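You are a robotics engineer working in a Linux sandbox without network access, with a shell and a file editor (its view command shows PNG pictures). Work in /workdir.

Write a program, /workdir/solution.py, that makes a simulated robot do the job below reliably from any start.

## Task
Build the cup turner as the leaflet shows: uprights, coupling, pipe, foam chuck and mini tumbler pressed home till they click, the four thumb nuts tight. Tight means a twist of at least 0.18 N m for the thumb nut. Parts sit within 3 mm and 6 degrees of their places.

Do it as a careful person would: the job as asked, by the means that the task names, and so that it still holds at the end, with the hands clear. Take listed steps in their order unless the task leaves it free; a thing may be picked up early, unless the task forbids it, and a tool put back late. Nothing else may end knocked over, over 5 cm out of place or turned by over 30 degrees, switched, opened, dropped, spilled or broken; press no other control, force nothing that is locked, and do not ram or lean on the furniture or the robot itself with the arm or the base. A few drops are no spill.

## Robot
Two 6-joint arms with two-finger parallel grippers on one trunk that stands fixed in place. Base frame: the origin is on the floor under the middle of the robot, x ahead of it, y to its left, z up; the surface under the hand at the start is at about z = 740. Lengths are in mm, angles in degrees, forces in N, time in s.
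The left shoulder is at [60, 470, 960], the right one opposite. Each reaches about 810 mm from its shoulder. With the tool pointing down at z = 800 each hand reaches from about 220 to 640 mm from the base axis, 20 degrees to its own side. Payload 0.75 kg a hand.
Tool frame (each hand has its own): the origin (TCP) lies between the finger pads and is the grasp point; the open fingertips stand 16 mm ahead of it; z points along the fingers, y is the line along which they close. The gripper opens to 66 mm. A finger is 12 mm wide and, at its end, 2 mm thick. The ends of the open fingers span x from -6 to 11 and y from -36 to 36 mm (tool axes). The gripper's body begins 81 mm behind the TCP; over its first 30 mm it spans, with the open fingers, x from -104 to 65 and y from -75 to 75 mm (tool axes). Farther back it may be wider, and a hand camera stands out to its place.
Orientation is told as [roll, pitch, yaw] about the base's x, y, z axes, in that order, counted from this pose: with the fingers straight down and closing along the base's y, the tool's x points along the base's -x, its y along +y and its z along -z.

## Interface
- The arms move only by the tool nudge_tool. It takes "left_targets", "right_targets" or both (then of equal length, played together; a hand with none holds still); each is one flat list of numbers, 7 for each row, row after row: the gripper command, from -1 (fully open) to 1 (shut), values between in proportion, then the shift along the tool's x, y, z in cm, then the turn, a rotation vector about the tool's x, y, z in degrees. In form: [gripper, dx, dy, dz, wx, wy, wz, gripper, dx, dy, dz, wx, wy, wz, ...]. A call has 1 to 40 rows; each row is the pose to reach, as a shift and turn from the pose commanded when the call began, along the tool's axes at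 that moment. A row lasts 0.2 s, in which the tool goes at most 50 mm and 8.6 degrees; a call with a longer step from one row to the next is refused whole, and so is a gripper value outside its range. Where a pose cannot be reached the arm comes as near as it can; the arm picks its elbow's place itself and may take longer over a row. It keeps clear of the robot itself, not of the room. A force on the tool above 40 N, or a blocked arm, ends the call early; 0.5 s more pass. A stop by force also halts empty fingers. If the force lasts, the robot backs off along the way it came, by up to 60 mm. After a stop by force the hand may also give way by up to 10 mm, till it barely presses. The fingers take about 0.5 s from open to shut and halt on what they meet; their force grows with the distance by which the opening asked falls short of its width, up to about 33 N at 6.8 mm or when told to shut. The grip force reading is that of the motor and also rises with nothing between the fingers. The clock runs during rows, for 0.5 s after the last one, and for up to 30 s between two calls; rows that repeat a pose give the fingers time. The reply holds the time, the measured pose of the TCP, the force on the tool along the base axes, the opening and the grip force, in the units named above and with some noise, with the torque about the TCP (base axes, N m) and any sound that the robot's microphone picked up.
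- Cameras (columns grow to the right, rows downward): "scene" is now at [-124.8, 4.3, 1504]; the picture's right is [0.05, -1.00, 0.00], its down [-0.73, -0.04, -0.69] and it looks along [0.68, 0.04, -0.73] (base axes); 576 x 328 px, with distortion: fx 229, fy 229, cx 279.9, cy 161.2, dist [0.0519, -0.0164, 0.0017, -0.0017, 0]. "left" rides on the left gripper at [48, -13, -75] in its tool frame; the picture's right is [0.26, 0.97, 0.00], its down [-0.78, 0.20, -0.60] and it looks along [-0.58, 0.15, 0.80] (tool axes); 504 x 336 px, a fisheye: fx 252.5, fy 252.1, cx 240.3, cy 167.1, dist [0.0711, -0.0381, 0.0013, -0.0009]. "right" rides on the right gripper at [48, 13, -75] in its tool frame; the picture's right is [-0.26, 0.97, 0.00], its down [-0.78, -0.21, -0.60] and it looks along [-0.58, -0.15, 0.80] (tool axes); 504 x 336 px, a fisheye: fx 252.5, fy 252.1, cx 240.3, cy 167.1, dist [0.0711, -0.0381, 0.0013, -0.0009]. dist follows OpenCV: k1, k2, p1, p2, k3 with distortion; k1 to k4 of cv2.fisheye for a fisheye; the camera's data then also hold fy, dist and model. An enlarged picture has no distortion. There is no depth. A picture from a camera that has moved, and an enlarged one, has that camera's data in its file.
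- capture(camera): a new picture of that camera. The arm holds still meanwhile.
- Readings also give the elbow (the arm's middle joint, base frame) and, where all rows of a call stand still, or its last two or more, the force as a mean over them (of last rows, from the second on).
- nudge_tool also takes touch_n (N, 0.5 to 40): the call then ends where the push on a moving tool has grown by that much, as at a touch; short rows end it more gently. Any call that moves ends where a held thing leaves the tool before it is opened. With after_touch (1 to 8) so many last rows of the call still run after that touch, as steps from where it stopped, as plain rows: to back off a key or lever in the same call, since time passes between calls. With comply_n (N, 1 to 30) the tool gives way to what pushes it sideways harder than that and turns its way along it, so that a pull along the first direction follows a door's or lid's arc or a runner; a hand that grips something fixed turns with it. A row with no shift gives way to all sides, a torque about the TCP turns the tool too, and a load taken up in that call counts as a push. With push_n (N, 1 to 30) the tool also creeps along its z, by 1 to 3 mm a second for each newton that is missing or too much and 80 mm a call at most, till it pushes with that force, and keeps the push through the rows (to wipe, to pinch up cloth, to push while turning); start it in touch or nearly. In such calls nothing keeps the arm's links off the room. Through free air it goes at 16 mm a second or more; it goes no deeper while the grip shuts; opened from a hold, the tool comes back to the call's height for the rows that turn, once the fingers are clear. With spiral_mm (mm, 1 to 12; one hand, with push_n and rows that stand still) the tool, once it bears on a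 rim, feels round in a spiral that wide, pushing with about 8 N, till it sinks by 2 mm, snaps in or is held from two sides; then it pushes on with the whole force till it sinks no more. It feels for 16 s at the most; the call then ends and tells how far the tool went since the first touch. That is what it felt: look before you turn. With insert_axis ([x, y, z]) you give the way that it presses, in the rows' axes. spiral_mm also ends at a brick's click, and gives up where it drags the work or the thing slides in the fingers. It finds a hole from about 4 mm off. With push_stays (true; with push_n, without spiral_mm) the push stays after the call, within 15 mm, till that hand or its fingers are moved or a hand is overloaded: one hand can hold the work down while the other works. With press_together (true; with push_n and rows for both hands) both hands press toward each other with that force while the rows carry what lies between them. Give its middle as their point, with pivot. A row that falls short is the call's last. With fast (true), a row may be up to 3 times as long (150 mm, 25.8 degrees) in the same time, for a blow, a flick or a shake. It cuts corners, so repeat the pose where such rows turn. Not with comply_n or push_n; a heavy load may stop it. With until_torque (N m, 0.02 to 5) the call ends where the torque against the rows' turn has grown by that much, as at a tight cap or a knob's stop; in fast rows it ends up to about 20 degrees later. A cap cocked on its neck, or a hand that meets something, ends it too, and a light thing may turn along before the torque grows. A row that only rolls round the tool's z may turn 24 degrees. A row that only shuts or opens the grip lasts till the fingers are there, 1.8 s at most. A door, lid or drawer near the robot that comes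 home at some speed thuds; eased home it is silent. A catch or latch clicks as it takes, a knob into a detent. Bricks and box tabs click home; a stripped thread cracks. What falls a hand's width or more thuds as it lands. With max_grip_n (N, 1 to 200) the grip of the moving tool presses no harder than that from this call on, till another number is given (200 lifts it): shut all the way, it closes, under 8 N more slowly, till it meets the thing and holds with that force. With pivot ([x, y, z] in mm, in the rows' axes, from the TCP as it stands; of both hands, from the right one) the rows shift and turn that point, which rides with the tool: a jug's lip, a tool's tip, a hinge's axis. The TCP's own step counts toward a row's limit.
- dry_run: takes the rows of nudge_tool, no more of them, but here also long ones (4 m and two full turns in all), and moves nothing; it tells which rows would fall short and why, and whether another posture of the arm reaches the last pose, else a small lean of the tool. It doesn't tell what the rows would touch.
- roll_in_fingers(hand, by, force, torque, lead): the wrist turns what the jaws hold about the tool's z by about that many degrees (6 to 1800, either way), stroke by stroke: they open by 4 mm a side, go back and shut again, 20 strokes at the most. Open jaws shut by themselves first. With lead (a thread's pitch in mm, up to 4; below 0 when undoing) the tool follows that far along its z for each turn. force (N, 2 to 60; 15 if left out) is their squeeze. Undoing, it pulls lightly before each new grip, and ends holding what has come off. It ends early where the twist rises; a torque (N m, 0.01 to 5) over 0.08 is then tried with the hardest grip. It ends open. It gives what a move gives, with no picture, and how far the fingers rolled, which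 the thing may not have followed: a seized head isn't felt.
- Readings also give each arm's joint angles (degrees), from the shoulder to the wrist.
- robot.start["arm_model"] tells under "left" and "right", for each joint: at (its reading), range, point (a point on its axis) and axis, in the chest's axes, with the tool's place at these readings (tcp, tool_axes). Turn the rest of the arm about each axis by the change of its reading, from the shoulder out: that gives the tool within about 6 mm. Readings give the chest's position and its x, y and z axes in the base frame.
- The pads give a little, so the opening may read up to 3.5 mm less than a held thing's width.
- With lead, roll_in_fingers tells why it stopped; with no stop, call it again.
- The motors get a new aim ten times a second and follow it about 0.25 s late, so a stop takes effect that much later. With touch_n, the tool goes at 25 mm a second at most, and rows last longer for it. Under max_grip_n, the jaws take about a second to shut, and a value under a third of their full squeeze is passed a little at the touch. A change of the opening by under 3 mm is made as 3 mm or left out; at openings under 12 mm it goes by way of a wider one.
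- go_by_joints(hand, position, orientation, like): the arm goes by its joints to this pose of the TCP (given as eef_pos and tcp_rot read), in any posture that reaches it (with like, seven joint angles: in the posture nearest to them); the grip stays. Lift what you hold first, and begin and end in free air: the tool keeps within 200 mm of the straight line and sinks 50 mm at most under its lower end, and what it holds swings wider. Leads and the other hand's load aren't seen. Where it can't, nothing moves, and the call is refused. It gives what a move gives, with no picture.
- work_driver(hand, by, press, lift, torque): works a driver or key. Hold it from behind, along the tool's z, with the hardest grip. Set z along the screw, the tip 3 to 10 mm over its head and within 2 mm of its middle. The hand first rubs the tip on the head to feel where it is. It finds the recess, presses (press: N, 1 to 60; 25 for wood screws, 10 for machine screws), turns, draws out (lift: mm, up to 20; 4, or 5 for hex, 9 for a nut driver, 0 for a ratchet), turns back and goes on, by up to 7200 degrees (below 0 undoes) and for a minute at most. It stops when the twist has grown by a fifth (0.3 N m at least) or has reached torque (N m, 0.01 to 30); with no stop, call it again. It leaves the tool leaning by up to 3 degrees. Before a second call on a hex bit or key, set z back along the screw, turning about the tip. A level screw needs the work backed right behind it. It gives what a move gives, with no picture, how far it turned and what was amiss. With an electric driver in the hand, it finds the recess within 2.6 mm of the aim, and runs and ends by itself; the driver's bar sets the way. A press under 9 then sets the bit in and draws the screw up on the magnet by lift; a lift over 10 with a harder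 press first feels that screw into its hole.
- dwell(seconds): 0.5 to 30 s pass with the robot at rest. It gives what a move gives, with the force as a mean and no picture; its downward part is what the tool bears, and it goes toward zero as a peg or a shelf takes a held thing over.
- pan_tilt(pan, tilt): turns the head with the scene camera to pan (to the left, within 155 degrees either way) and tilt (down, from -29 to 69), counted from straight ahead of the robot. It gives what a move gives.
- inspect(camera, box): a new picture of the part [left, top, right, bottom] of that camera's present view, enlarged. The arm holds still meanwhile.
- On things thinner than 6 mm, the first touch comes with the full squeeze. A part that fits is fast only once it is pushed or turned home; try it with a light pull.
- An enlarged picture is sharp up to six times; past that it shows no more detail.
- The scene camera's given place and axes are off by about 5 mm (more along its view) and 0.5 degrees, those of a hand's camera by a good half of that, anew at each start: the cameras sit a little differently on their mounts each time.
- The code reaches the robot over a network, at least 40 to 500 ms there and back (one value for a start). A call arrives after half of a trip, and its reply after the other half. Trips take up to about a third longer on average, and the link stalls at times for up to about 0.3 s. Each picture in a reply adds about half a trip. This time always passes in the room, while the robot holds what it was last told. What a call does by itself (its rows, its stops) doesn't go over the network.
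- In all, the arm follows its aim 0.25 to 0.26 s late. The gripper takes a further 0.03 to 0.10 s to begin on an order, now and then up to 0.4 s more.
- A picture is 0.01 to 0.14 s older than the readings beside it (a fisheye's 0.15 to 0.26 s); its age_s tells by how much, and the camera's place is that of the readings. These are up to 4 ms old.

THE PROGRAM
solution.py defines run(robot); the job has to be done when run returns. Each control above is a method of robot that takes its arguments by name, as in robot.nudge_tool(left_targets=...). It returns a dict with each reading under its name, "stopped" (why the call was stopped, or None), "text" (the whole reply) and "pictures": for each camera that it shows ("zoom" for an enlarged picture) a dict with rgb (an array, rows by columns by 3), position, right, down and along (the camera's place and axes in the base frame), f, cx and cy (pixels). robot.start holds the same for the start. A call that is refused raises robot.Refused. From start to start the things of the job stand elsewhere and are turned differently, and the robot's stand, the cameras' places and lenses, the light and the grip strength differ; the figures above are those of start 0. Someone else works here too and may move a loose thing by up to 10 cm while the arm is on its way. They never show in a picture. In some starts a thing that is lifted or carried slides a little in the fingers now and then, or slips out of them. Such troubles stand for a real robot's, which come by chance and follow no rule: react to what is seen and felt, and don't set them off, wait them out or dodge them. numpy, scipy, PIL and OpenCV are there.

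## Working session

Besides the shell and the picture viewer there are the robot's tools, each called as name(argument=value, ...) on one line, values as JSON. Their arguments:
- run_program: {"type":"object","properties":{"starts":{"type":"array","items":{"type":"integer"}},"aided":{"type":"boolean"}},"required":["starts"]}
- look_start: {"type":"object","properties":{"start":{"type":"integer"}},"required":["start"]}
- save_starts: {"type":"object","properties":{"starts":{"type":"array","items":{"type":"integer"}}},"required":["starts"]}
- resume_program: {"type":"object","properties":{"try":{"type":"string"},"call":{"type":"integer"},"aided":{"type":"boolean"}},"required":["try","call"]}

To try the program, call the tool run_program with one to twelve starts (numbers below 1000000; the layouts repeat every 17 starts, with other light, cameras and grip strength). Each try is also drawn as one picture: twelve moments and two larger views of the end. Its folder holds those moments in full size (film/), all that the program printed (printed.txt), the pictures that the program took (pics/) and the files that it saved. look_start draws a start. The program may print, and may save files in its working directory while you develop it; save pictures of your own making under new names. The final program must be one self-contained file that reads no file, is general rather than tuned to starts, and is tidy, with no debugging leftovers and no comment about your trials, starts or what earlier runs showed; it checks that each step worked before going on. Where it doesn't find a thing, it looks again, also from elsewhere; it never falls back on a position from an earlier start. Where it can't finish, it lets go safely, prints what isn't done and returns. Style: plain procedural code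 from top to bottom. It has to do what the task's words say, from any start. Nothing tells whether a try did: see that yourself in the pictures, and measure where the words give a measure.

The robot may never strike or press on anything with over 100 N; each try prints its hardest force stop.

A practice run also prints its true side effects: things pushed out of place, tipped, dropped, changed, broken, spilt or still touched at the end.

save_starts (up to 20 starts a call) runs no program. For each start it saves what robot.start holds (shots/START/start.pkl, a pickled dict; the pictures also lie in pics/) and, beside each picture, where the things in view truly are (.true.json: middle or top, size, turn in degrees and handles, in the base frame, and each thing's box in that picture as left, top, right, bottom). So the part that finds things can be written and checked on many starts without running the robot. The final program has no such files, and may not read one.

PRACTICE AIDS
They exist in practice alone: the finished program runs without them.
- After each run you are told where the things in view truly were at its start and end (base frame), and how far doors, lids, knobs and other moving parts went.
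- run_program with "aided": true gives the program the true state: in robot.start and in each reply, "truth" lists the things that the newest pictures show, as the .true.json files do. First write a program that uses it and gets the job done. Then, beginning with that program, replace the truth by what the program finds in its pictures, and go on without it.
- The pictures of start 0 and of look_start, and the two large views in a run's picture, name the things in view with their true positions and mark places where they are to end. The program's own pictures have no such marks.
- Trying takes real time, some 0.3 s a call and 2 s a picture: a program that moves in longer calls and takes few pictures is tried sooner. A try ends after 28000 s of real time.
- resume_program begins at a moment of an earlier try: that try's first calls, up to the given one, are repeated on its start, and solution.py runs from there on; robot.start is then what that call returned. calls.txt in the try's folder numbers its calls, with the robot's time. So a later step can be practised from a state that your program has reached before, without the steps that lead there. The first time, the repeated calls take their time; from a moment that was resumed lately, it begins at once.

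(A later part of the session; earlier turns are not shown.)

```bash
cd /workdir; cat src/i_grips.py src/k_base.py
```

```text
# ---------------------------------------------------------------- choosing grips

STANDOFF = 45.0
LEEWAY = 0.6 + 0.25 * GRIPPER[:, 3]


def grips_at(point, closing, width, depth, best, spread=180, firm=True, cost=0.0, pad=FINGER_X):
    """Grips that close along an axis at a point, with the fingertips some depth past it. They come from the best
    direction or up to spread degrees beside it; only firm ones will do for fitting the part."""
    grips = []
    for angle, side in itertools.product(range(-min(spread, 165), spread + 1, 15), SIDES):
        ahead = spin(closing, angle) @ best
        R = np.c_[np.cross(side * closing, ahead), side * closing, ahead]
        grips.append(dict(tool=pose(R, point - R @ [pad, 0, FINGER_TIP - depth]), width=width, firm=firm, slack=0, cost=cost + abs(angle) / 60))
    return grips


def clamp_grips(half, height, beside):
    return (grips_at((0, 0, height - 5), X, 2 * half, 3, -Z, 60)
            + grips_at((0, beside, height / 2), X, 2 * half, 4, -Z, firm=False)
            + [grip for y in (beside, 42) for grip in grips_at((0, y, height / 2), Z, height, 4, -Y, 135, False)])


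def upright_grips(half, groove):
    """Across its thickness or, for when it lies flat, at a corner beside the groove, where it swings upright as it is lifted."""
    corners = [dict(grip, swings=True) for s in SIDES
               for grip in grips_at((s * (half - 3), 24.7 + groove / 2, AXIS_HEIGHT - 3), Y, 50.6 - groove, 3, -unit(s * X + Z), 45, False, 1)]
    return grips_at((0, 0, 57), X, 2 * half, 3, -Z, 45) + grips_at((0, 28, 39), X, 2 * half, 4, -Y, firm=False) + corners


def rod_grips(radius, places, depth, spread=45, **options):
    """Grips across a round part. Those from which the hand's camera faces its open end are better."""
    return [dict(grip, cost=grip["cost"] + 0.3 * k + 3 * (grip["tool"][2, 0] < 0))
            for k, z in enumerate(places) for grip in grips_at((0, 0, z), Y, 2 * radius, depth, X, spread, **options)]


GRIPS = {
    "base": [grip for x, s, (beside, deep) in itertools.product((PIPE_X, MOTOR_X), SIDES, ((0, 11), (-4, 7), (4, 7)))
             for grip in grips_at((x + beside, s * 47.7, BASE_TOP - deep), Y, 34.6, 0, -Z, 45, cost=abs(x) / 4.5 + abs(beside) / 2)]
            + grips_at((-150.7, 0, BASE_TOP - 10), X, 18.6, 2, -Z, 45, cost=28),
    "cord peg": grips_at((0, 0, 60), Y, 8, 8, -Z, 90) + grips_at((0, 0, 50), Y, 8, 2.5, X, 15, False, 1),
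    "drip pan": grips_at((0, 0, 11), Y, 56, 2, -Z, 45) + grips_at((0, 0, 8), Y, 56, 2, Z, 45, False)
                + grips_at((42, 0, 9), Y, 56, 2, -X, 90, False),
    "motor upright": upright_grips(16, 14.1),
    "pipe upright": upright_grips(10, 11.2),
    "motor": grips_at((-14, 0, 11), Z, 22, 5, X, 45) + rod_grips(25, [11], 6, 180, firm=False),
    "motor clamp": clamp_grips(16, 36, 34),
    "pipe clamp": clamp_grips(10, 22, 24),
    "washer": grips_at((0, 0, 1.5), Y, 16.4, 3.5, -Z, 15) + grips_at((0, 0, 1.5), Y, 16.4, 0.3, -Z, 0, cost=2),
    "thumb nut": grips_at((0, 0, 12), Y, 27, 9, -Z, 0, pad=0) + grips_at((0, 0, 12), Y, 27, 3, -Z, firm=False)
                 + grips_at((0, 0, 12), X, 31, 3, -Z, firm=False, cost=1) + grips_at((0, 0, 2), X, 16, 2.2, Z, 60, False, 1),
    "coupling": rod_grips(9, [12], 5) + rod_grips(7.5, [28], 3.5) + rod_grips(9, [12], 3, 180, firm=False),
    "pipe": rod_grips(13.3, [10], 6) + rod_grips(10.7, [122, 140, 100, 45, 174], 6, firm=False),
    "foam chuck": rod_grips(22, [22], 7) + rod_grips(22, [20], 5, 180, firm=False),
    "tumbler": rod_grips(27, [56, 41], 7) + rod_grips(27, [63, 19], 5, 180, firm=False),
}


# Where along a part two hands can meet to hand it over.
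DIVIDES = {"cord peg": (35, 25), "pipe": (92, 66), "thumb nut": (5.6,)}


def symmetries(kind):
    count = SYMMETRY.get(kind, 1)
    turns = turn(Z, np.arange(count) * 360 / count)
    return np.r_[turns, turns @ turn(X, 180, MODELS[kind]["middle"])] if kind in ("cord peg", "washer") else turns


def open_width(grip):
    return min(grip["width"] + 14, 66)


def fits_part(kind, grip):
    """Whether the open gripper can come to a grip without meeting the part itself."""
    centres = apply(grip["tool"] @ shift(np.outer([0, 10, 20, 35], -Z)), gripper_points(open_width(grip)))
    return (distance(MODELS[kind], centres) - GRIPPER[:, 3] > 0.5 * LEEWAY).all()


GRIPS = {kind: [grip for grip in grips if fits_part(kind, grip)] for kind, grips in GRIPS.items()}


def new_grips(thing):
    """The grips to choose from. Each time that none of them would do, they may come a little closer to all limits."""
    return [dict(grip, slack=min(thing["cornered"], 2)) for grip in GRIPS[thing["kind"]]]


def present_grip(thing):
    """The grip as it has turned out. As it is there already, it may come a little closer to all limits than a new one."""
    return dict(thing["grip"], tool=inverse(thing["in hand"]), slack=2)


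def tool_costs(hand, tools, grips, way_out, things, divide=None):
    """How awkward it is for a hand to come to the tool pose of each grip and leave by a way, or the reverse; infinite where it can't.
    Where two hands meet, each keeps to its side of y = divide."""
    openings, slack = np.repeat([(open_width(grip), grip["slack"]) for grip in grips], len(tools) // len(grips), 0).T
    costs = np.zeros(len(tools)) if divide is not None else (angle_between(tools[:, :3, 2], -Z) / 40) ** 2
    room, leeway = np.full(len(tools), 20.0), np.full(len(tools), 4.0)
    checks = [(0, 0), (STANDOFF, 0), (0, 1), (10, 0), (25, 0), (0, 0.01), (0, 0.25), (0, 0.6)]
    k = np.arange(len(tools))
    for back, out in checks:
        if len(k):
            room[k] = np.minimum(room[k], joint_room(joints_for(hand, shift(out * way_out) @ tools[k] @ shift(0, 0, -back))) + slack[k])
            k = k[room[k] > 0]
    for back, out in checks:
        points = GRIPPER[:, :3] + GRIPPER[:, 4:] * Y * (openings[k, None, None] - 10 * bool(out))
        centres = apply(shift(out * way_out) @ tools[k] @ shift(0, 0, -back), points)
        gap = gaps(centres, GRIPPER[:, 3], things, 20)
        if divide is not None:
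            gap = np.minimum(gap, np.sign(SHOULDERS[hand][1]) * (centres[..., 1] - divide) - GRIPPER[:, 3])
        leeway[k] = np.minimum(leeway[k], ((gap + slack[k, None]) / LEEWAY).min(1, initial=4))
        k = k[leeway[k] > 0.9]
    costs[k] += 4 / leeway[k] - 1 + 12 / (room[k] + 3)
    return np.where(np.isin(np.arange(len(tools)), k), costs, np.inf)


def grip_costs(hand, thing, grips, place):
    """For each grip, the least cost of it with the thing at a place, and the tool's pose for that. Poses that have failed are shunned."""
    tools = place["pose"] @ symmetries(thing["kind"]) @ np.array([grip["tool"] for grip in grips])[:, None]
    flat = tools.reshape(-1, 4, 4)
    costs = tool_costs(hand, flat, grips, place["way out"], standing_things(thing), place.get("divide"))
    for failed in thing["failed"]:
        costs += 6 * (norm(to_vector(inverse(failed) @ flat)) < 25)
    costs = (costs + np.abs(joints_for(hand, flat) - joints(hand)).max(1) / 300).reshape(tools.shape[:2])
    return costs.min(1) + [grip["cost"] / 2 for grip in grips], tools[np.arange(len(grips)), costs.argmin(1)]


def free_spots(thing):
    """Level places on the table or the base with room for a thing: for both hands, for each, and some more of each sort."""
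    base, size = the("base"), np.sort(MODELS[thing["kind"]]["high"] - MODELS[thing["kind"]]["low"])[-1] / 2
    grid = np.array(list(itertools.product(np.arange(world["front"] + size + 20, 700, 12), np.arange(-500, 600, 12), [world["table"]])))
    if size < 20:
        grid = np.r_[grid, apply(base["pose"], list(itertools.product(range(-100, 150, 8), (-53, 53), [BASE_TOP])))]
    things = standing_things(thing)
    ring = np.c_[arc((0, 0), size + 2, 0, 330, 12), np.full(12, 7.5)]
    grid = grid[gaps(grid[:, None] + np.r_[ring, ring * [0.5, 0.5, 1]], 0, things, 10).min(1) > 3]
    heights = np.array([30, 60, 100, 140.0])
    room = gaps(grid[:, None] + heights[:, None] * Z, 0.5 * heights + 5, things, 20).min(1)
    reaches = np.array([norm((grid - SHOULDERS[hand])[:, :2]) for hand in HANDS]).T
    spots = []
    for limits in ((550, 570), (430, 2000), (2000, 430), (540, 660), (680, 540)) * 3 * bool(len(grid)):
        crowding = np.sum([norm(grid - spot) < 30 for spot in spots], 0)
        spots.append(grid[np.argmin(np.maximum(reaches - limits, 0).max(1) - np.minimum(0.5 * room, 4 * room) + 1e3 * crowding + 0.02 * reaches.sum(1))])
    return spots


def stopovers(thing):
    """Places where a thing can change grips, in lots of rising effort: in the air between the hands, or set down."""
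    kind, model = thing["kind"], MODELS[thing["kind"]]
    if kind in DIVIDES and (kind != "thumb nut" or thing["pose"][2, 2] < 0.9):
        yield [{"pose": shift(world["front"] + inward, 0, world["table"] + 200) @ turn(X, a) @ shift(0, 0, -z), "way out": 10 * Z,
                "divide": 0, "cost": 3 - inward / 30} for inward in (90, 40, -10) for a in (90, -90) for z in DIVIDES[kind]]
    spots = free_spots(thing)
    for rests, some in ((RESTS[kind][:1], spots[:5]), (RESTS[kind][1:], spots[:3]), (RESTS[kind][:1], spots[5:])):
        lot = []
        for spot, R in itertools.product(some, rest_orientations(kind, 30, rests)):
            low = apply(R, model["hull"] - model["middle"])[:, 2].min() - 3 * (kind == "washer")
            lot.append(dict(pose=shift(spot - low * Z) @ R @ shift(-model["middle"]), cost=1, **{"way out": 25 * Z}))
        yield lot


def lying_place(thing):
    return thing.get("stopover") or {"pose": thing["pose"], "way out": thing.get("way out", 25 * Z)}


def easiest_grip(thing):
    """The hand, the grip and the tool's pose with which a thing is best taken where it lies, or None."""
    grips = new_grips(thing)
    costs, tools = zip(*[grip_costs(hand, thing, grips, lying_place(thing)) for hand in HANDS])
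    h, g = np.unravel_index(np.argmin(costs), np.shape(costs))
    return (HANDS[h], grips[g], tools[h][g]) if np.isfinite(costs[h][g]) else None


def plan(thing, seat):
    """The next leg of the best way to bring a thing to its seat: a hand, its grip, and the place and tool pose
    at which that hand takes the thing or, if it holds it already, to which it brings it."""
    holder = holder_of(thing)
    grips = new_grips(thing) + ([present_grip(thing)] if holder else [])
    unfit = np.where([grip["firm"] for grip in grips], 0, np.inf)
    here, places, costs, tools = lying_place(thing), [], [], []
    for lot in itertools.chain([[here, seat]], stopovers(thing)):
        for place in lot:
            options = [grip_costs(hand, thing, grips, place) for hand in HANDS]
            places.append(place), costs.append([option[0] for option in options]), tools.append([option[1] for option in options])
        reach = np.array(costs)
        bring = np.full(reach.shape, np.inf)
        bring[1] = reach[1] + unfit
        for _ in range(4):
            take = (reach + bring.min(0))[..., :len(GRIPS[thing["kind"]])]
            for k, place in enumerate(places[2:], 2):
                onward = take[k].min(1)
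                bring[k] = reach[k] + 6 + place["cost"] + (onward[::-1, None] if "divide" in place else onward.min())
        if holder and "divide" not in here:
            h = HANDS.index(holder)
            k = bring[:, h, -1].argmin()
            if np.isfinite(bring[k, h, -1]):
                return holder, grips[-1], places[k], tools[k][h][-1]
        else:
            take[0, [hand == holder for hand in HANDS]] = np.inf
            h, g = np.unravel_index(take[0].argmin(), take[0].shape)
            if np.isfinite(take[0, h, g]):
                return HANDS[h], grips[g], here, tools[0][h][g]
    thing["cornered"] += 1
    raise OutOfReach(f"no grip on the {thing['kind']} leads to its place")


# ---------------------------------------------------------------- moving the base to where both hands reach it

# Distances from a shoulder that are easy and just possible for fitting a part, and the cost of handing it over.
REACHES = {"thumb nut": (535, 570, 1), "washer": (550, 615, 20), "cord peg": (570, 720, 3), "pipe": (570, 700, 3)}
SLIDING_COST = 5.0
BASE_RIM = np.array([(x, y, 5.0) for x in np.linspace(-160, 160, 23) for y in np.linspace(-65, 65, 9) if abs(x) == 160 or abs(y) == 65])


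def on_table(x, y, angle):
    x, y, angle = np.broadcast_arrays(x, y, angle)
    return pose(spin(Z, angle), np.stack([x, y, np.full(x.shape, world["table"])], -1))


def crowding(places):
    """How much the base would be in the way of other things at each of some places; loose parts matter less than the rest,
    but need room for the fingers. Its pan end had better not stand out over the table's edge."""
    things, rim = standing_things(the("base"), *mounted()), apply(places, BASE_RIM)
    fixed = [thing for thing in things if thing["kind"] in ("leaflet", *TRAYS)]
    zones = ((4, 12, fixed), (1, 12, things), (0.3, 40, standing_things(the("base"), *mounted(), *fixed)))
    return (sum(weight * (room - gaps(rim, 0, some, room, False).min(-1)) for weight, room, some in zones)
            + np.maximum(TRUNK_FRONT - 5 - rim[..., 0].min(-1), 0) + 0.03 * np.maximum(world["front"] - apply(places, 160 * X)[..., 0], 0))


def reach_cost(seat, places):
    """How awkward a seat is to reach with the base at each of some places, for the hand beside the part's tray or the other one."""
    kind = seat["kind"]
    easy, farthest, handover = REACHES.get(kind, (560, 680, 20))
    costs = []
    for hand in HANDS:
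        away = norm((apply(places @ seat["place"], MODELS[kind]["middle"] * (kind != "pipe" or hand == "right")) - SHOULDERS[hand])[:, :2])
        costs.append(7 * (np.maximum(away - easy, 0) / (farthest - easy)) ** 2 + 20 * (away > farthest)
                     + handover * all(kind != stocked for stocked, _ in TRAYS[hand + " tray"]))
    shunned = [20 * (norm(places[:, :2, 3] - spot) < 20) for spot in seat["shunned"]]
    return np.min(costs, 0) + np.sum(shunned, 0)


def station(seats):
    """Where the base is best for the first of the seats still to fill, given that sliding it is an effort too.
    It stands across the robot, with its motor end on the left."""
    x, y = np.array(list(itertools.product(world["front"] + np.arange(62, 140, 8), np.arange(-200, 300, 6)))).T
    places = np.r_[[the("base")["pose"]], on_table(x, y, -90)]
    crowded = crowding(places)
    drawbacks = 0.1 * crowded + 20 * (crowded > 35)
    drawbacks[0] = min(drawbacks[0], 0.3) + 50 * (abs(wrapped(heading(places[0]) + 90)) > 8 or places[0, 0, 3] < world["front"] + 50)
    total = np.zeros(len(places))
    for seat in reversed(seats):
        total = reach_cost(seat, places) + drawbacks + 0.002 * places[:, 0, 3] + np.minimum(total, total.min() + SLIDING_COST)
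    return places[np.argmin(total + SLIDING_COST * (np.arange(len(places)) > 0))]


def base_route(goal):
    """Places that lead the base to its goal: it slides, turns where there is room, and slides again."""
    start = the("base")["pose"]
    angle = wrapped(heading(goal) - heading(start))
    ends = np.array([[*start[:2, 3], heading(start)], [*goal[:2, 3], heading(start)]])
    routes = []
    for by in (angle, angle - 360 * np.sign(angle)):
        last = ends[1] + [0, 0, by]
        routes.append([ends[0], last])
        for x, y in itertools.product(goal[0, 3] + np.arange(0, 151, 50), goal[1, 3] + np.arange(-90, 91, 30)):
            routes.append([ends[0], [x, y, ends[0, 2]], [x, y, last[2]], last])
    paths = [np.vstack([np.linspace(a, b, int(norm(np.subtract(b, a) * [1, 1, 2]) / 12) + 2) for a, b in itertools.pairwise(route)]) for route in routes]
    stretch = [np.maximum(np.min([norm(path[:, :2] - shoulder[:2]) for shoulder in SHOULDERS.values()], 0) - 510, 0) for path in paths]
    costs = [len(path) + crowding(on_table(*path.T)).sum() + beyond[1:] @ np.abs(np.diff(path[:, 2])) / 400 for path, beyond in zip(paths, stretch)]
    return on_table(*paths[np.argmin(costs)].T)


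def base_grips():
    """Grips on the walls of the base's mortises, on the uprights that stand in it and on the clamps that are screwed to them."""
    nuts = sum(part["kind"] == "thumb nut" for part in mounted())
    fast = ["motor upright", "pipe upright"] + ["motor clamp", "pipe clamp"][:nuts // 2]
    return GRIPS["base"] + [dict(grip, tool=part["on base"] @ grip["tool"]) for part in mounted() if part["kind"] in fast
                            for grip in GRIPS[part["kind"]] if grip["firm"]]


def reachable_count(hand, tools):
    """How many of the tool poses, from the first on, an arm can pass through in one go."""
    q = joints_for(hand, tools)
    fine = (joint_room(q) > 2) & np.r_[True, np.abs(np.diff(q, axis=0)).max(1) < 25]
    fine &= arm_gaps(hand, q, 40, standing_things(the("base"), *mounted()), None, 6).min(1) > 3
    return np.argmin(np.r_[fine, False])


def move_base(seats):
    """Brings the base to its station, grip by grip. While it is light it is carried, later it is slid."""
    base = the("base")
    lift = shift(0, 0, 15 if len(mounted()) < 4 else 2)
    if base["lost"]:
        raise Setback("the base was not found")
    for _ in range(10):
        put(base, level(base["pose"]))
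        goal = station(seats)
        if norm(step_between(base["pose"], goal, np.zeros(3)) * [1, 1, 1, 2, 2, 2]) < 7:
            return
        for hand in HANDS:
            put_away(hand)
        route, grips, options = base_route(goal), base_grips(), []
        tools = np.array([grip["tool"] for grip in grips])
        for hand in HANDS:
            costs = tool_costs(hand, base["pose"] @ tools, grips, np.zeros(3), standing_things(base))
            options += [(cost + grip["cost"] - 30 * reachable_count(hand, lift @ route @ grip["tool"]) / len(route), hand, grip)
                        for cost, grip in zip(costs, grips) if np.isfinite(cost)]
        if not options:
            return
        _, hand, grip = min(options, key=lambda option: option[0])
        make_room(hand)
        take(hand, base, grip, base["pose"] @ grip["tool"], np.zeros(3))
        if arms[hand]["held"]:
            tools = route @ inverse(base["in hand"])
            tools = tools[:max(reachable_count(hand, lift @ tools), 1)]
            glide(hand, lift @ tool_pose(hand), 40, False)
            follow(hand, np.vstack([joints(hand), joints_for(hand, lift @ tools[1:])]), 100, False)
            glide(hand, tools[-1], 30, False)
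            let_go(hand)
            look_at(hand, base)
    raise Setback("the base could not be brought within reach")
```

```bash
cd /workdir; cat src/j_handle.py src/f_paths.py
```

```text
# ---------------------------------------------------------------- handling things

SOFT_GRIPS = {"foam chuck": 36.0}       # the opening to ask for, where the full squeeze would flatten a thing


def level(T):
    return shift(*T[:2, 3], world["table"]) @ turn(Z, heading(T))


def missed(thing, how="is not where it was"):
    thing["misses"].append(middle_of(thing))
    return Lost(f"the {thing['kind']} {how}", thing)


def fit_base(view, doubt=2.0):
    """The pose of the base, with all that is on it, as a view shows it. Where it was found again, a poorer fit will do."""
    base, fits = the("base"), []
    for spread in (doubt, 4 * doubt):
        fits.append(fit_near([aimed_at(view, base, *mounted())], model_of(base), level(base["pose"]),
                             doubt_of((spread, spread, 1.5), (0.4, 0.4, spread / 2.5))))
        if fits[-1]["score"] > 0.42:
            break
    best = fits[-1] if merit(fits[-1]) > merit(fits[0]) + 0.06 else fits[0]
    if best["score"] < (0.25 if misses_near(base, middle_of(base)) or best["surprise"] < 4 and best is fits[0] else 0.4):
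        raise missed(base)
    return best["pose"]


def look_at(hand, thing):
    """Tells from the hand's camera how a loose thing lies."""
    model, middle = MODELS[thing["kind"]], middle_of(thing)
    if thing["kind"] == "base":
        put(thing, fit_base(snap(hand, around(apply(tool_pose(hand), (STANDOFF + 25) * Z), 100)), 3))
        return
    reach = 8 + reach_of(thing["doubt"])
    view = snap(hand, outline_of(model, thing["pose"], reach))
    fit = fit_near([aimed_at(view, thing)], model, thing["pose"], thing["doubt"] + doubt_of((2.5, 2.5, 1.0), 1))
    if "stopover" not in thing and (fit["score"] < 0.45 or not thing["sure"]):
        fit = search(view, thing, middle, reach + 2, dict(fit, surprise=fit["surprise"] - 12 * thing["sure"]))
    if fit["score"] < (0.24 if misses_near(thing, middle) or "stopover" in thing else 0.33):
        raise missed(thing)
    thing.update(pose=fit["pose"], doubt=fit["doubt"], sure=True)


def held_outline(hand):
    """Points that bound the held thing, with room for a swing about the pads."""
    thing = arms[hand]["held"]
    return outline_of(MODELS[thing["kind"]], thing["pose"], 6 + 0.3 * norm(middle_of(thing) - apply(tool_pose(hand), TIP)))


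def fit_held(hand, views):
    """Tells how the held thing sits in the fingers, and whether it was seen there at all.
    It is taken to have slid or swung only if that explains the views much better."""
    thing, tool, best = arms[hand]["held"], tool_pose(hand), dict(score=0.2)
    model, pads, views = MODELS[thing["kind"]], apply(tool, TIP - 4 * Z), [aimed_at(view, thing) for view in views]
    stages = [(0, 1, 0, 1), (0, 4, 0.1, 0.6), (0, 9, 0.15, 0.4)] + [(s * angle, 4, 0.15, 0.36) for angle in (25, 50, 75) for s in SIDES]
    for angle, slip, gain, enough in stages:
        if best["score"] < enough:
            guess = turn(tool[:3, 1], angle, pads) @ thing["pose"]
            swing = np.r_[np.radians(np.cross(tool[:3, 1], apply(guess, model["middle"]) - pads)), tool[:3, 1]]
            fit = fit_near(views, model, guess, doubt_of((1.2 * slip, 0.3, 1.2 * slip), (0.8, 0.3, 0.8), tool) + np.outer(swing, swing) * (2 * slip) ** 2)
            best = fit if fit["score"] > best["score"] + gain else best
    if "pose" in best:
        thing.update({"pose": best["pose"], "in hand": inverse(tool) @ best["pose"]})
    return best["score"] > 0.3


def has_slid(thing, taken):
    return norm(step_between(taken, thing["in hand"], MODELS[thing["kind"]]["middle"]) * [1, 1, 1, 0.6, 0.6, 0.6]) > 5


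def holds(hand, kind, grip):
    """Whether the shut fingers stand as far apart as the grip should keep them. On a soft thing they first close till they feel it."""
    arm = arms[hand]
    while kind in SOFT_GRIPS and arm["squeeze"] < 2 and arm["grip"] < 0.1:
        set_opening(hand, 33 * (1 - arm["grip"]) - 3.2)
    return grip["width"] / 2 < arm["opening"] < grip["width"] + 4 and arm["squeeze"] > 1.2


def check_hold(hand):
    thing = arms[hand]["held"]
    if not holds(hand, thing["kind"], thing["grip"]):
        arms[hand]["held"] = None
        thing.pop("stopover", None)
        raise Lost(f"the {thing['kind']} slipped out", thing)


def withdraw(hand):
    glide(hand, tool_pose(hand) @ shift(0, 0, -STANDOFF), 80)


def let_go(hand):
    """Opens the fingers a little and draws them back."""
    arms[hand]["held"] = None
    set_opening(hand, max(arms[hand]["gripped"], arms[hand]["opening"]) + 10)
    withdraw(hand)


def take(hand, thing, grip, tool, way_out):
    """Looks at a thing from just before a grip and takes it. Where it lies other than thought, it is only looked at."""
    G = inverse(thing["pose"]) @ tool
    arms[hand]["grip"] = 1 - open_width(grip) / 33
    travel(hand, tool @ shift(0, 0, -STANDOFF))
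    look_at(hand, thing)
    tools = thing["pose"] @ symmetries(thing["kind"]) @ G
    steps = np.array([step_between(tool, T, np.zeros(3)) for T in tools])
    best = np.argmin(norm(steps))
    if norm(steps[best, :3]) > 12 or norm(steps[best, 3:]) > 14:
        return
    tool = tools[best]
    try:
        settle(hand, tool @ shift(0, 0, -18), TIP, tool[:3, 2], 1.5, 3)
        glide(hand, tool, 50)
        settle(hand, tool, TIP, tool[:3, 2], 1.0, 1.0)
    except Setback as setback:
        thing["failed"].append(tool)
        raise missed(thing, f"was not reached, as {setback}") from setback
    miss = to_vector(inverse(tool_pose(hand)) @ tool)
    set_opening(hand, SOFT_GRIPS.get(thing["kind"], 0))
    if not holds(hand, thing["kind"], grip):
        thing["failed"].append(tool)
        set_opening(hand, open_width(grip))
        glide(hand, tool @ shift(0, 0, -STANDOFF))
        raise missed(thing, "was missed by the fingers")
    thing.update({"grip": grip, "in hand": from_vector(miss * [1, 0, 1, 0, 1, 0]) @ inverse(tool) @ thing["pose"]})
    arms[hand].update(held=thing, gripped=grip["width"])
    thing.pop("seat", None)
    if thing.pop("stopover", None):
        let_go(other(hand))
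    elif way_out.any():
        glide(hand, shift(way_out) @ tool_pose(hand), 50)
        check_hold(hand)
    thing.pop("way out", None)
    if "swings" in grip:
        follow(hand, through([joints(hand), raised(hand, joints(hand), tool[2, 3] + 110)]), 50)
        check_hold(hand)
        fit_held(hand, [snap(hand, held_outline(hand))])


def set_down(hand, place, tool):
    """Brings the held thing to a stopover: holds it out for the other hand, or stands it on the ground.
    If it has slid on the way, it stays in the hand."""
    thing = arms[hand]["held"]
    kind, taken = thing["kind"], thing["in hand"]
    travel(hand, shift(place["way out"]) @ tool)
    check_hold(hand)
    seen = fit_held(hand, [snap(hand, held_outline(hand))])
    if "divide" in place:
        thing.update(stopover=dict(place, pose=thing["pose"]), doubt=doubt_of(2, 1))
    elif not has_slid(thing, taken):
        tool = tool @ taken @ inverse(thing["in hand"])
        settle(hand, shift(4 * Z) @ tool, apply(thing["in hand"], MODELS[kind]["middle"]), Z, 1.5, 1.2)
        glide(hand, shift(-Z) @ tool, 20, False)
        let_go(hand)
        thing.update(pose=let_down(kind, thing["pose"], -Z), doubt=doubt_of((1.5, 1.5, 0.5), 3), sure=seen)


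def put_away(hand):
    """Sets down what a hand holds, wherever there is room for it."""
    thing = arms[hand]["held"]
    if not thing:
        return
    for place in itertools.chain.from_iterable(stopovers(thing)):
        (cost,), (tool,) = grip_costs(hand, thing, [present_grip(thing)], place)
        if np.isfinite(cost) and "divide" not in place:
            thing.pop("stopover", None)
            set_down(hand, place, tool)
            if not arms[hand]["held"]:
                return
    raise Setback(f"there is no place to put the {thing['kind']}")


def in_the_way(thing):
    """The loose part that keeps the hands from a thing, if there is one."""
    if any(arm["held"] for arm in arms.values()) or easiest_grip(thing):
        return None
    for part in standing_things(thing, the("base"), *mounted()):
        if part["kind"] in GRIPS and easiest_grip(part):
            place, part["pose"] = part["pose"], None
            freed, part["pose"] = easiest_grip(thing), place
            if freed:
                return part
    return None


def set_aside(part):
    hand, grip, tool = easiest_grip(part)
    make_room(hand)
    take(hand, part, grip, tool, 25 * Z)
    put_away(hand)


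def bring(thing, seat):
    """Gets a thing into a hand with a grip that fits its seat; gives the hand and its pose at the seat."""
    for _ in range(14):
        if part := in_the_way(thing):
            set_aside(part)
            continue
        hand, grip, place, tool = plan(thing, seat)
        if "stopover" not in thing:
            make_room(hand)
        if place is seat:
            return hand, tool
        if arms[hand]["held"] is thing:
            set_down(hand, place, tool)
        else:
            take(hand, thing, grip, tool, place["way out"])
    raise Setback(f"the {thing['kind']} could not be brought to its place")


def make_room(hand):
    if not arms[other(hand)]["held"]:
        park(other(hand))


# ---------------------------------------------------------------- keeping clear

def gripper_balls():
    """Balls that fill the gripper: x, y, z, radius, and how far y follows the opening."""
    balls = []
    for back, s, k in itertools.product((1.3, 4, 8, 13, 19, 26, 34, 44, 56, 70), SIDES, (-1, 0, 1)):
        radius = 1.2 + 0.16 * back
        balls.append((FINGER_X + k * (3.7 + 0.2 * back), s * (0.1 + 0.1 * back + radius), FINGER_TIP - back, radius, s / 2))
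    balls += [(x, y, -86, 16, 0) for x in (-9, 15) for y in np.linspace(-63, 63, 7)]
    balls += [(x, y, z, 18, 0) for x in (-97, -72, -47) for y in (-11, 11) for z in (-101, -123)]
    balls += [(50, y, -80, 18, 0) for y in (-13, 13)] + [(-8, 0, -115, 38, 0), (0, 0, -160, 40, 0), (0, 0, -200, 42, 0)]
    return np.array(balls)


GRIPPER = gripper_balls()
TRUNK_FRONT, TRUNK_TOP = 168.0, 883.0


def spread_points(points, count):
    """Some of the points, as far apart as can be."""
    chosen, gaps = [], norm(points - points.mean(0)) + 1e3
    for _ in range(count):
        chosen.append(points[gaps.argmax()])
        gaps = np.minimum(gaps, norm(points - chosen[-1]))
    return np.array(chosen)


SKINS = {kind: spread_points(np.r_[model["points"], model["hull"]], 70) for kind, model in MODELS.items()}


def gripper_points(opening):
    return GRIPPER[:, :3] + np.outer(GRIPPER[:, 4], Y) * opening


def arm_balls(hand, q, opening, held=None):
    """Centres and radii of balls for the gripper, the forearm and what is held, for rows of joint angles."""
    T, elbow, wrist = arm_poses(hand, q)
    load = apply(held["in hand"], SKINS[held["kind"]]) if held else np.zeros((0, 3))
    forearm = wrist[:, None] + np.linspace(0.15, 1, 7)[:, None] * (elbow - wrist)[:, None]
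    return (np.concatenate([apply(T, gripper_points(opening)), forearm, apply(T, load)], 1),
            np.r_[GRIPPER[:, 3], np.full(7, 40), np.zeros(len(load))])


def holder_of(thing):
    return next((hand for hand in HANDS if arms[hand]["held"] is thing), None)


def standing_things(*but):
    """The things whose places are known and that no hand holds."""
    left_out = [*but, *(arm["held"] for arm in arms.values())]
    return [thing for thing in world["things"] if thing["pose"] is not None and not any(thing is other for other in left_out)]


def middle_of(thing):
    return apply(thing["pose"], MODELS[thing["kind"]]["middle"])


def gaps(centres, radii, things, horizon=25, room=True):
    """How far each ball is from the things and, with room, from the table, the wall and the robot's trunk, up to a horizon."""
    radii = np.broadcast_to(radii, centres.shape[:-1])
    x, y, z = np.moveaxis(centres, -1, 0)
    trunk = np.hypot(np.maximum(x - TRUNK_FRONT, 0), np.maximum(z - TRUNK_TOP, 0))
    gap = np.minimum(np.min([z - world["table"], world["wall"] - y, trunk], 0) - radii + 1e3 * (not room), horizon)
    for thing in things:
        model = MODELS[thing["kind"]]
        local = apply(inverse(thing["pose"]), centres)
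        near = (np.abs(local - model["middle"]) - (model["high"] - model["middle"])).max(-1) < radii + horizon
        if near.any():
            gap[near] = np.minimum(gap[near], distance(model, local[near]) - radii[near])
    return gap


def other(hand):
    return HANDS[hand == "left"]


def arm_gaps(hand, q, opening, things, held=None, horizon=25, beside=None):
    """The gaps of an arm's balls, for rows of joint angles. beside is the other arm's posture, if not its present one."""
    centres, radii = arm_balls(hand, q, opening, held)
    posture, load = joints(other(hand)) if beside is None else beside, arms[other(hand)]["held"]
    if load:
        things = things + [dict(load, pose=arm_poses(other(hand), posture)[0] @ load["in hand"])]
    gap = gaps(centres, radii, things, horizon)
    (others,), their_radii = arm_balls(other(hand), posture[None], arms[other(hand)]["opening"])
    for centre, radius in zip(others[their_radii > 6], their_radii[their_radii > 6]):
        if norm(centres[:, 0] - centre).min() < 620:
            gap = np.minimum(gap, norm(centres - centre) - radii - radius)
    return gap


def raised(hand, q, height):
    """Joint angles like q, with the tool at some height at least, and drawn in as far as that needs."""
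    T, _, wrist = arm_poses(hand, q)
    lift = max(height - T[2, 3], 0) * Z
    arm = wrist + lift - SHOULDERS[hand]
    surplus = max(norm(arm[:2]) - np.sqrt(max(595 ** 2 - arm[2] ** 2, 0)), 0)
    return np.clip(joints_for(hand, shift(lift - surplus * unit(arm * [1, 1, 0])) @ T), JOINT_LOW, JOINT_HIGH)


def through(corners):
    legs = [np.linspace(a, b, int(np.abs((b - a) * [1, 1, 1, 0.4, 0.4, 0.25]).max() / 1.2) + 2)[1:] for a, b in itertools.pairwise(corners)]
    return np.vstack([corners[0], *legs])


def travel(hand, target, margin=18):
    """Goes to a pose by the shortest of some routes that keeps clear of everything."""
    arm, here, there = arms[hand], joints(hand), joints_for(hand, target)
    routes = [[here, there]]
    for height in np.arange(min(tool_pose(hand)[2, 3], target[2, 3]) + 35, 1130, 45):
        up, down = raised(hand, here, height), raised(hand, there, height)
        routes += [[here, up, there], [here, down, there], [here, up, down, there]]
    paths = sorted((through(route) for route in routes), key=lambda path: len(paced(hand, path, 230)))
    best = (-np.inf, None)
    for path in paths:
        gap = arm_gaps(hand, path, arm["opening"], standing_things(), arm["held"], margin + 5)
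        covered = np.r_[0, np.cumsum(norm(np.diff(arm_poses(hand, path)[0][:, :3, 3], axis=0)))][:, None]
        wanted = np.minimum(gap[0].min() + 0.2 * covered, gap[-1].min() + 0.2 * (covered[-1] - covered))
        best = max(best, ((gap - np.minimum(wanted, margin)).min(), path), key=lambda entry: entry[0])
        if best[0] > -0.5:
            break
    if best[0] < -0.6 * margin:
        raise Setback("no clear way was found")
    follow(hand, best[1], 230)


def park(hand):
    """Draws a hand back to where it hides nothing; with a load it stays low and over the table."""
    x, z = (world["front"] + 60, 980) if arms[hand]["held"] else (220, 1100)
    target = pose(DOWN, [x, 0.85 * SHOULDERS[hand][1], z])
    if norm(tool_pose(hand)[:3, 3] - target[:3, 3]) > 40:
        travel(hand, target)


def leaning_tools(leans=(0, 15, 30, 45), rolls=range(0, 360, 30)):
    """Orientations of a tool that points down or leans to any side."""
    tilts = [spin([np.cos(a), np.sin(a), 0], lean) for lean in leans for a in np.radians(range(0, 360, 45) if lean else [0])]
    return pose(np.array([tilt @ spin(Z, roll) @ DOWN for tilt in tilts for roll in rolls]))


def viewpoints(hand, point, away, margin=35):
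    """Clear tool poses, and their joint angles, from which the hand's camera sees a point above its fingers."""
    eye = arms[hand]["mount"]
    T = shift(point) @ leaning_tools() @ shift(-apply(eye, away * unit(np.array([0, -0.22, 1]))))
    q = joints_for(hand, T)
    keep = joint_room(q) > 4
    T, q = T[keep], q[keep]
    keep = arm_gaps(hand, q, arms[hand]["opening"], standing_things(), arms[hand]["held"], margin + 1).min(1, initial=99) > margin
    return T[keep], q[keep]
```

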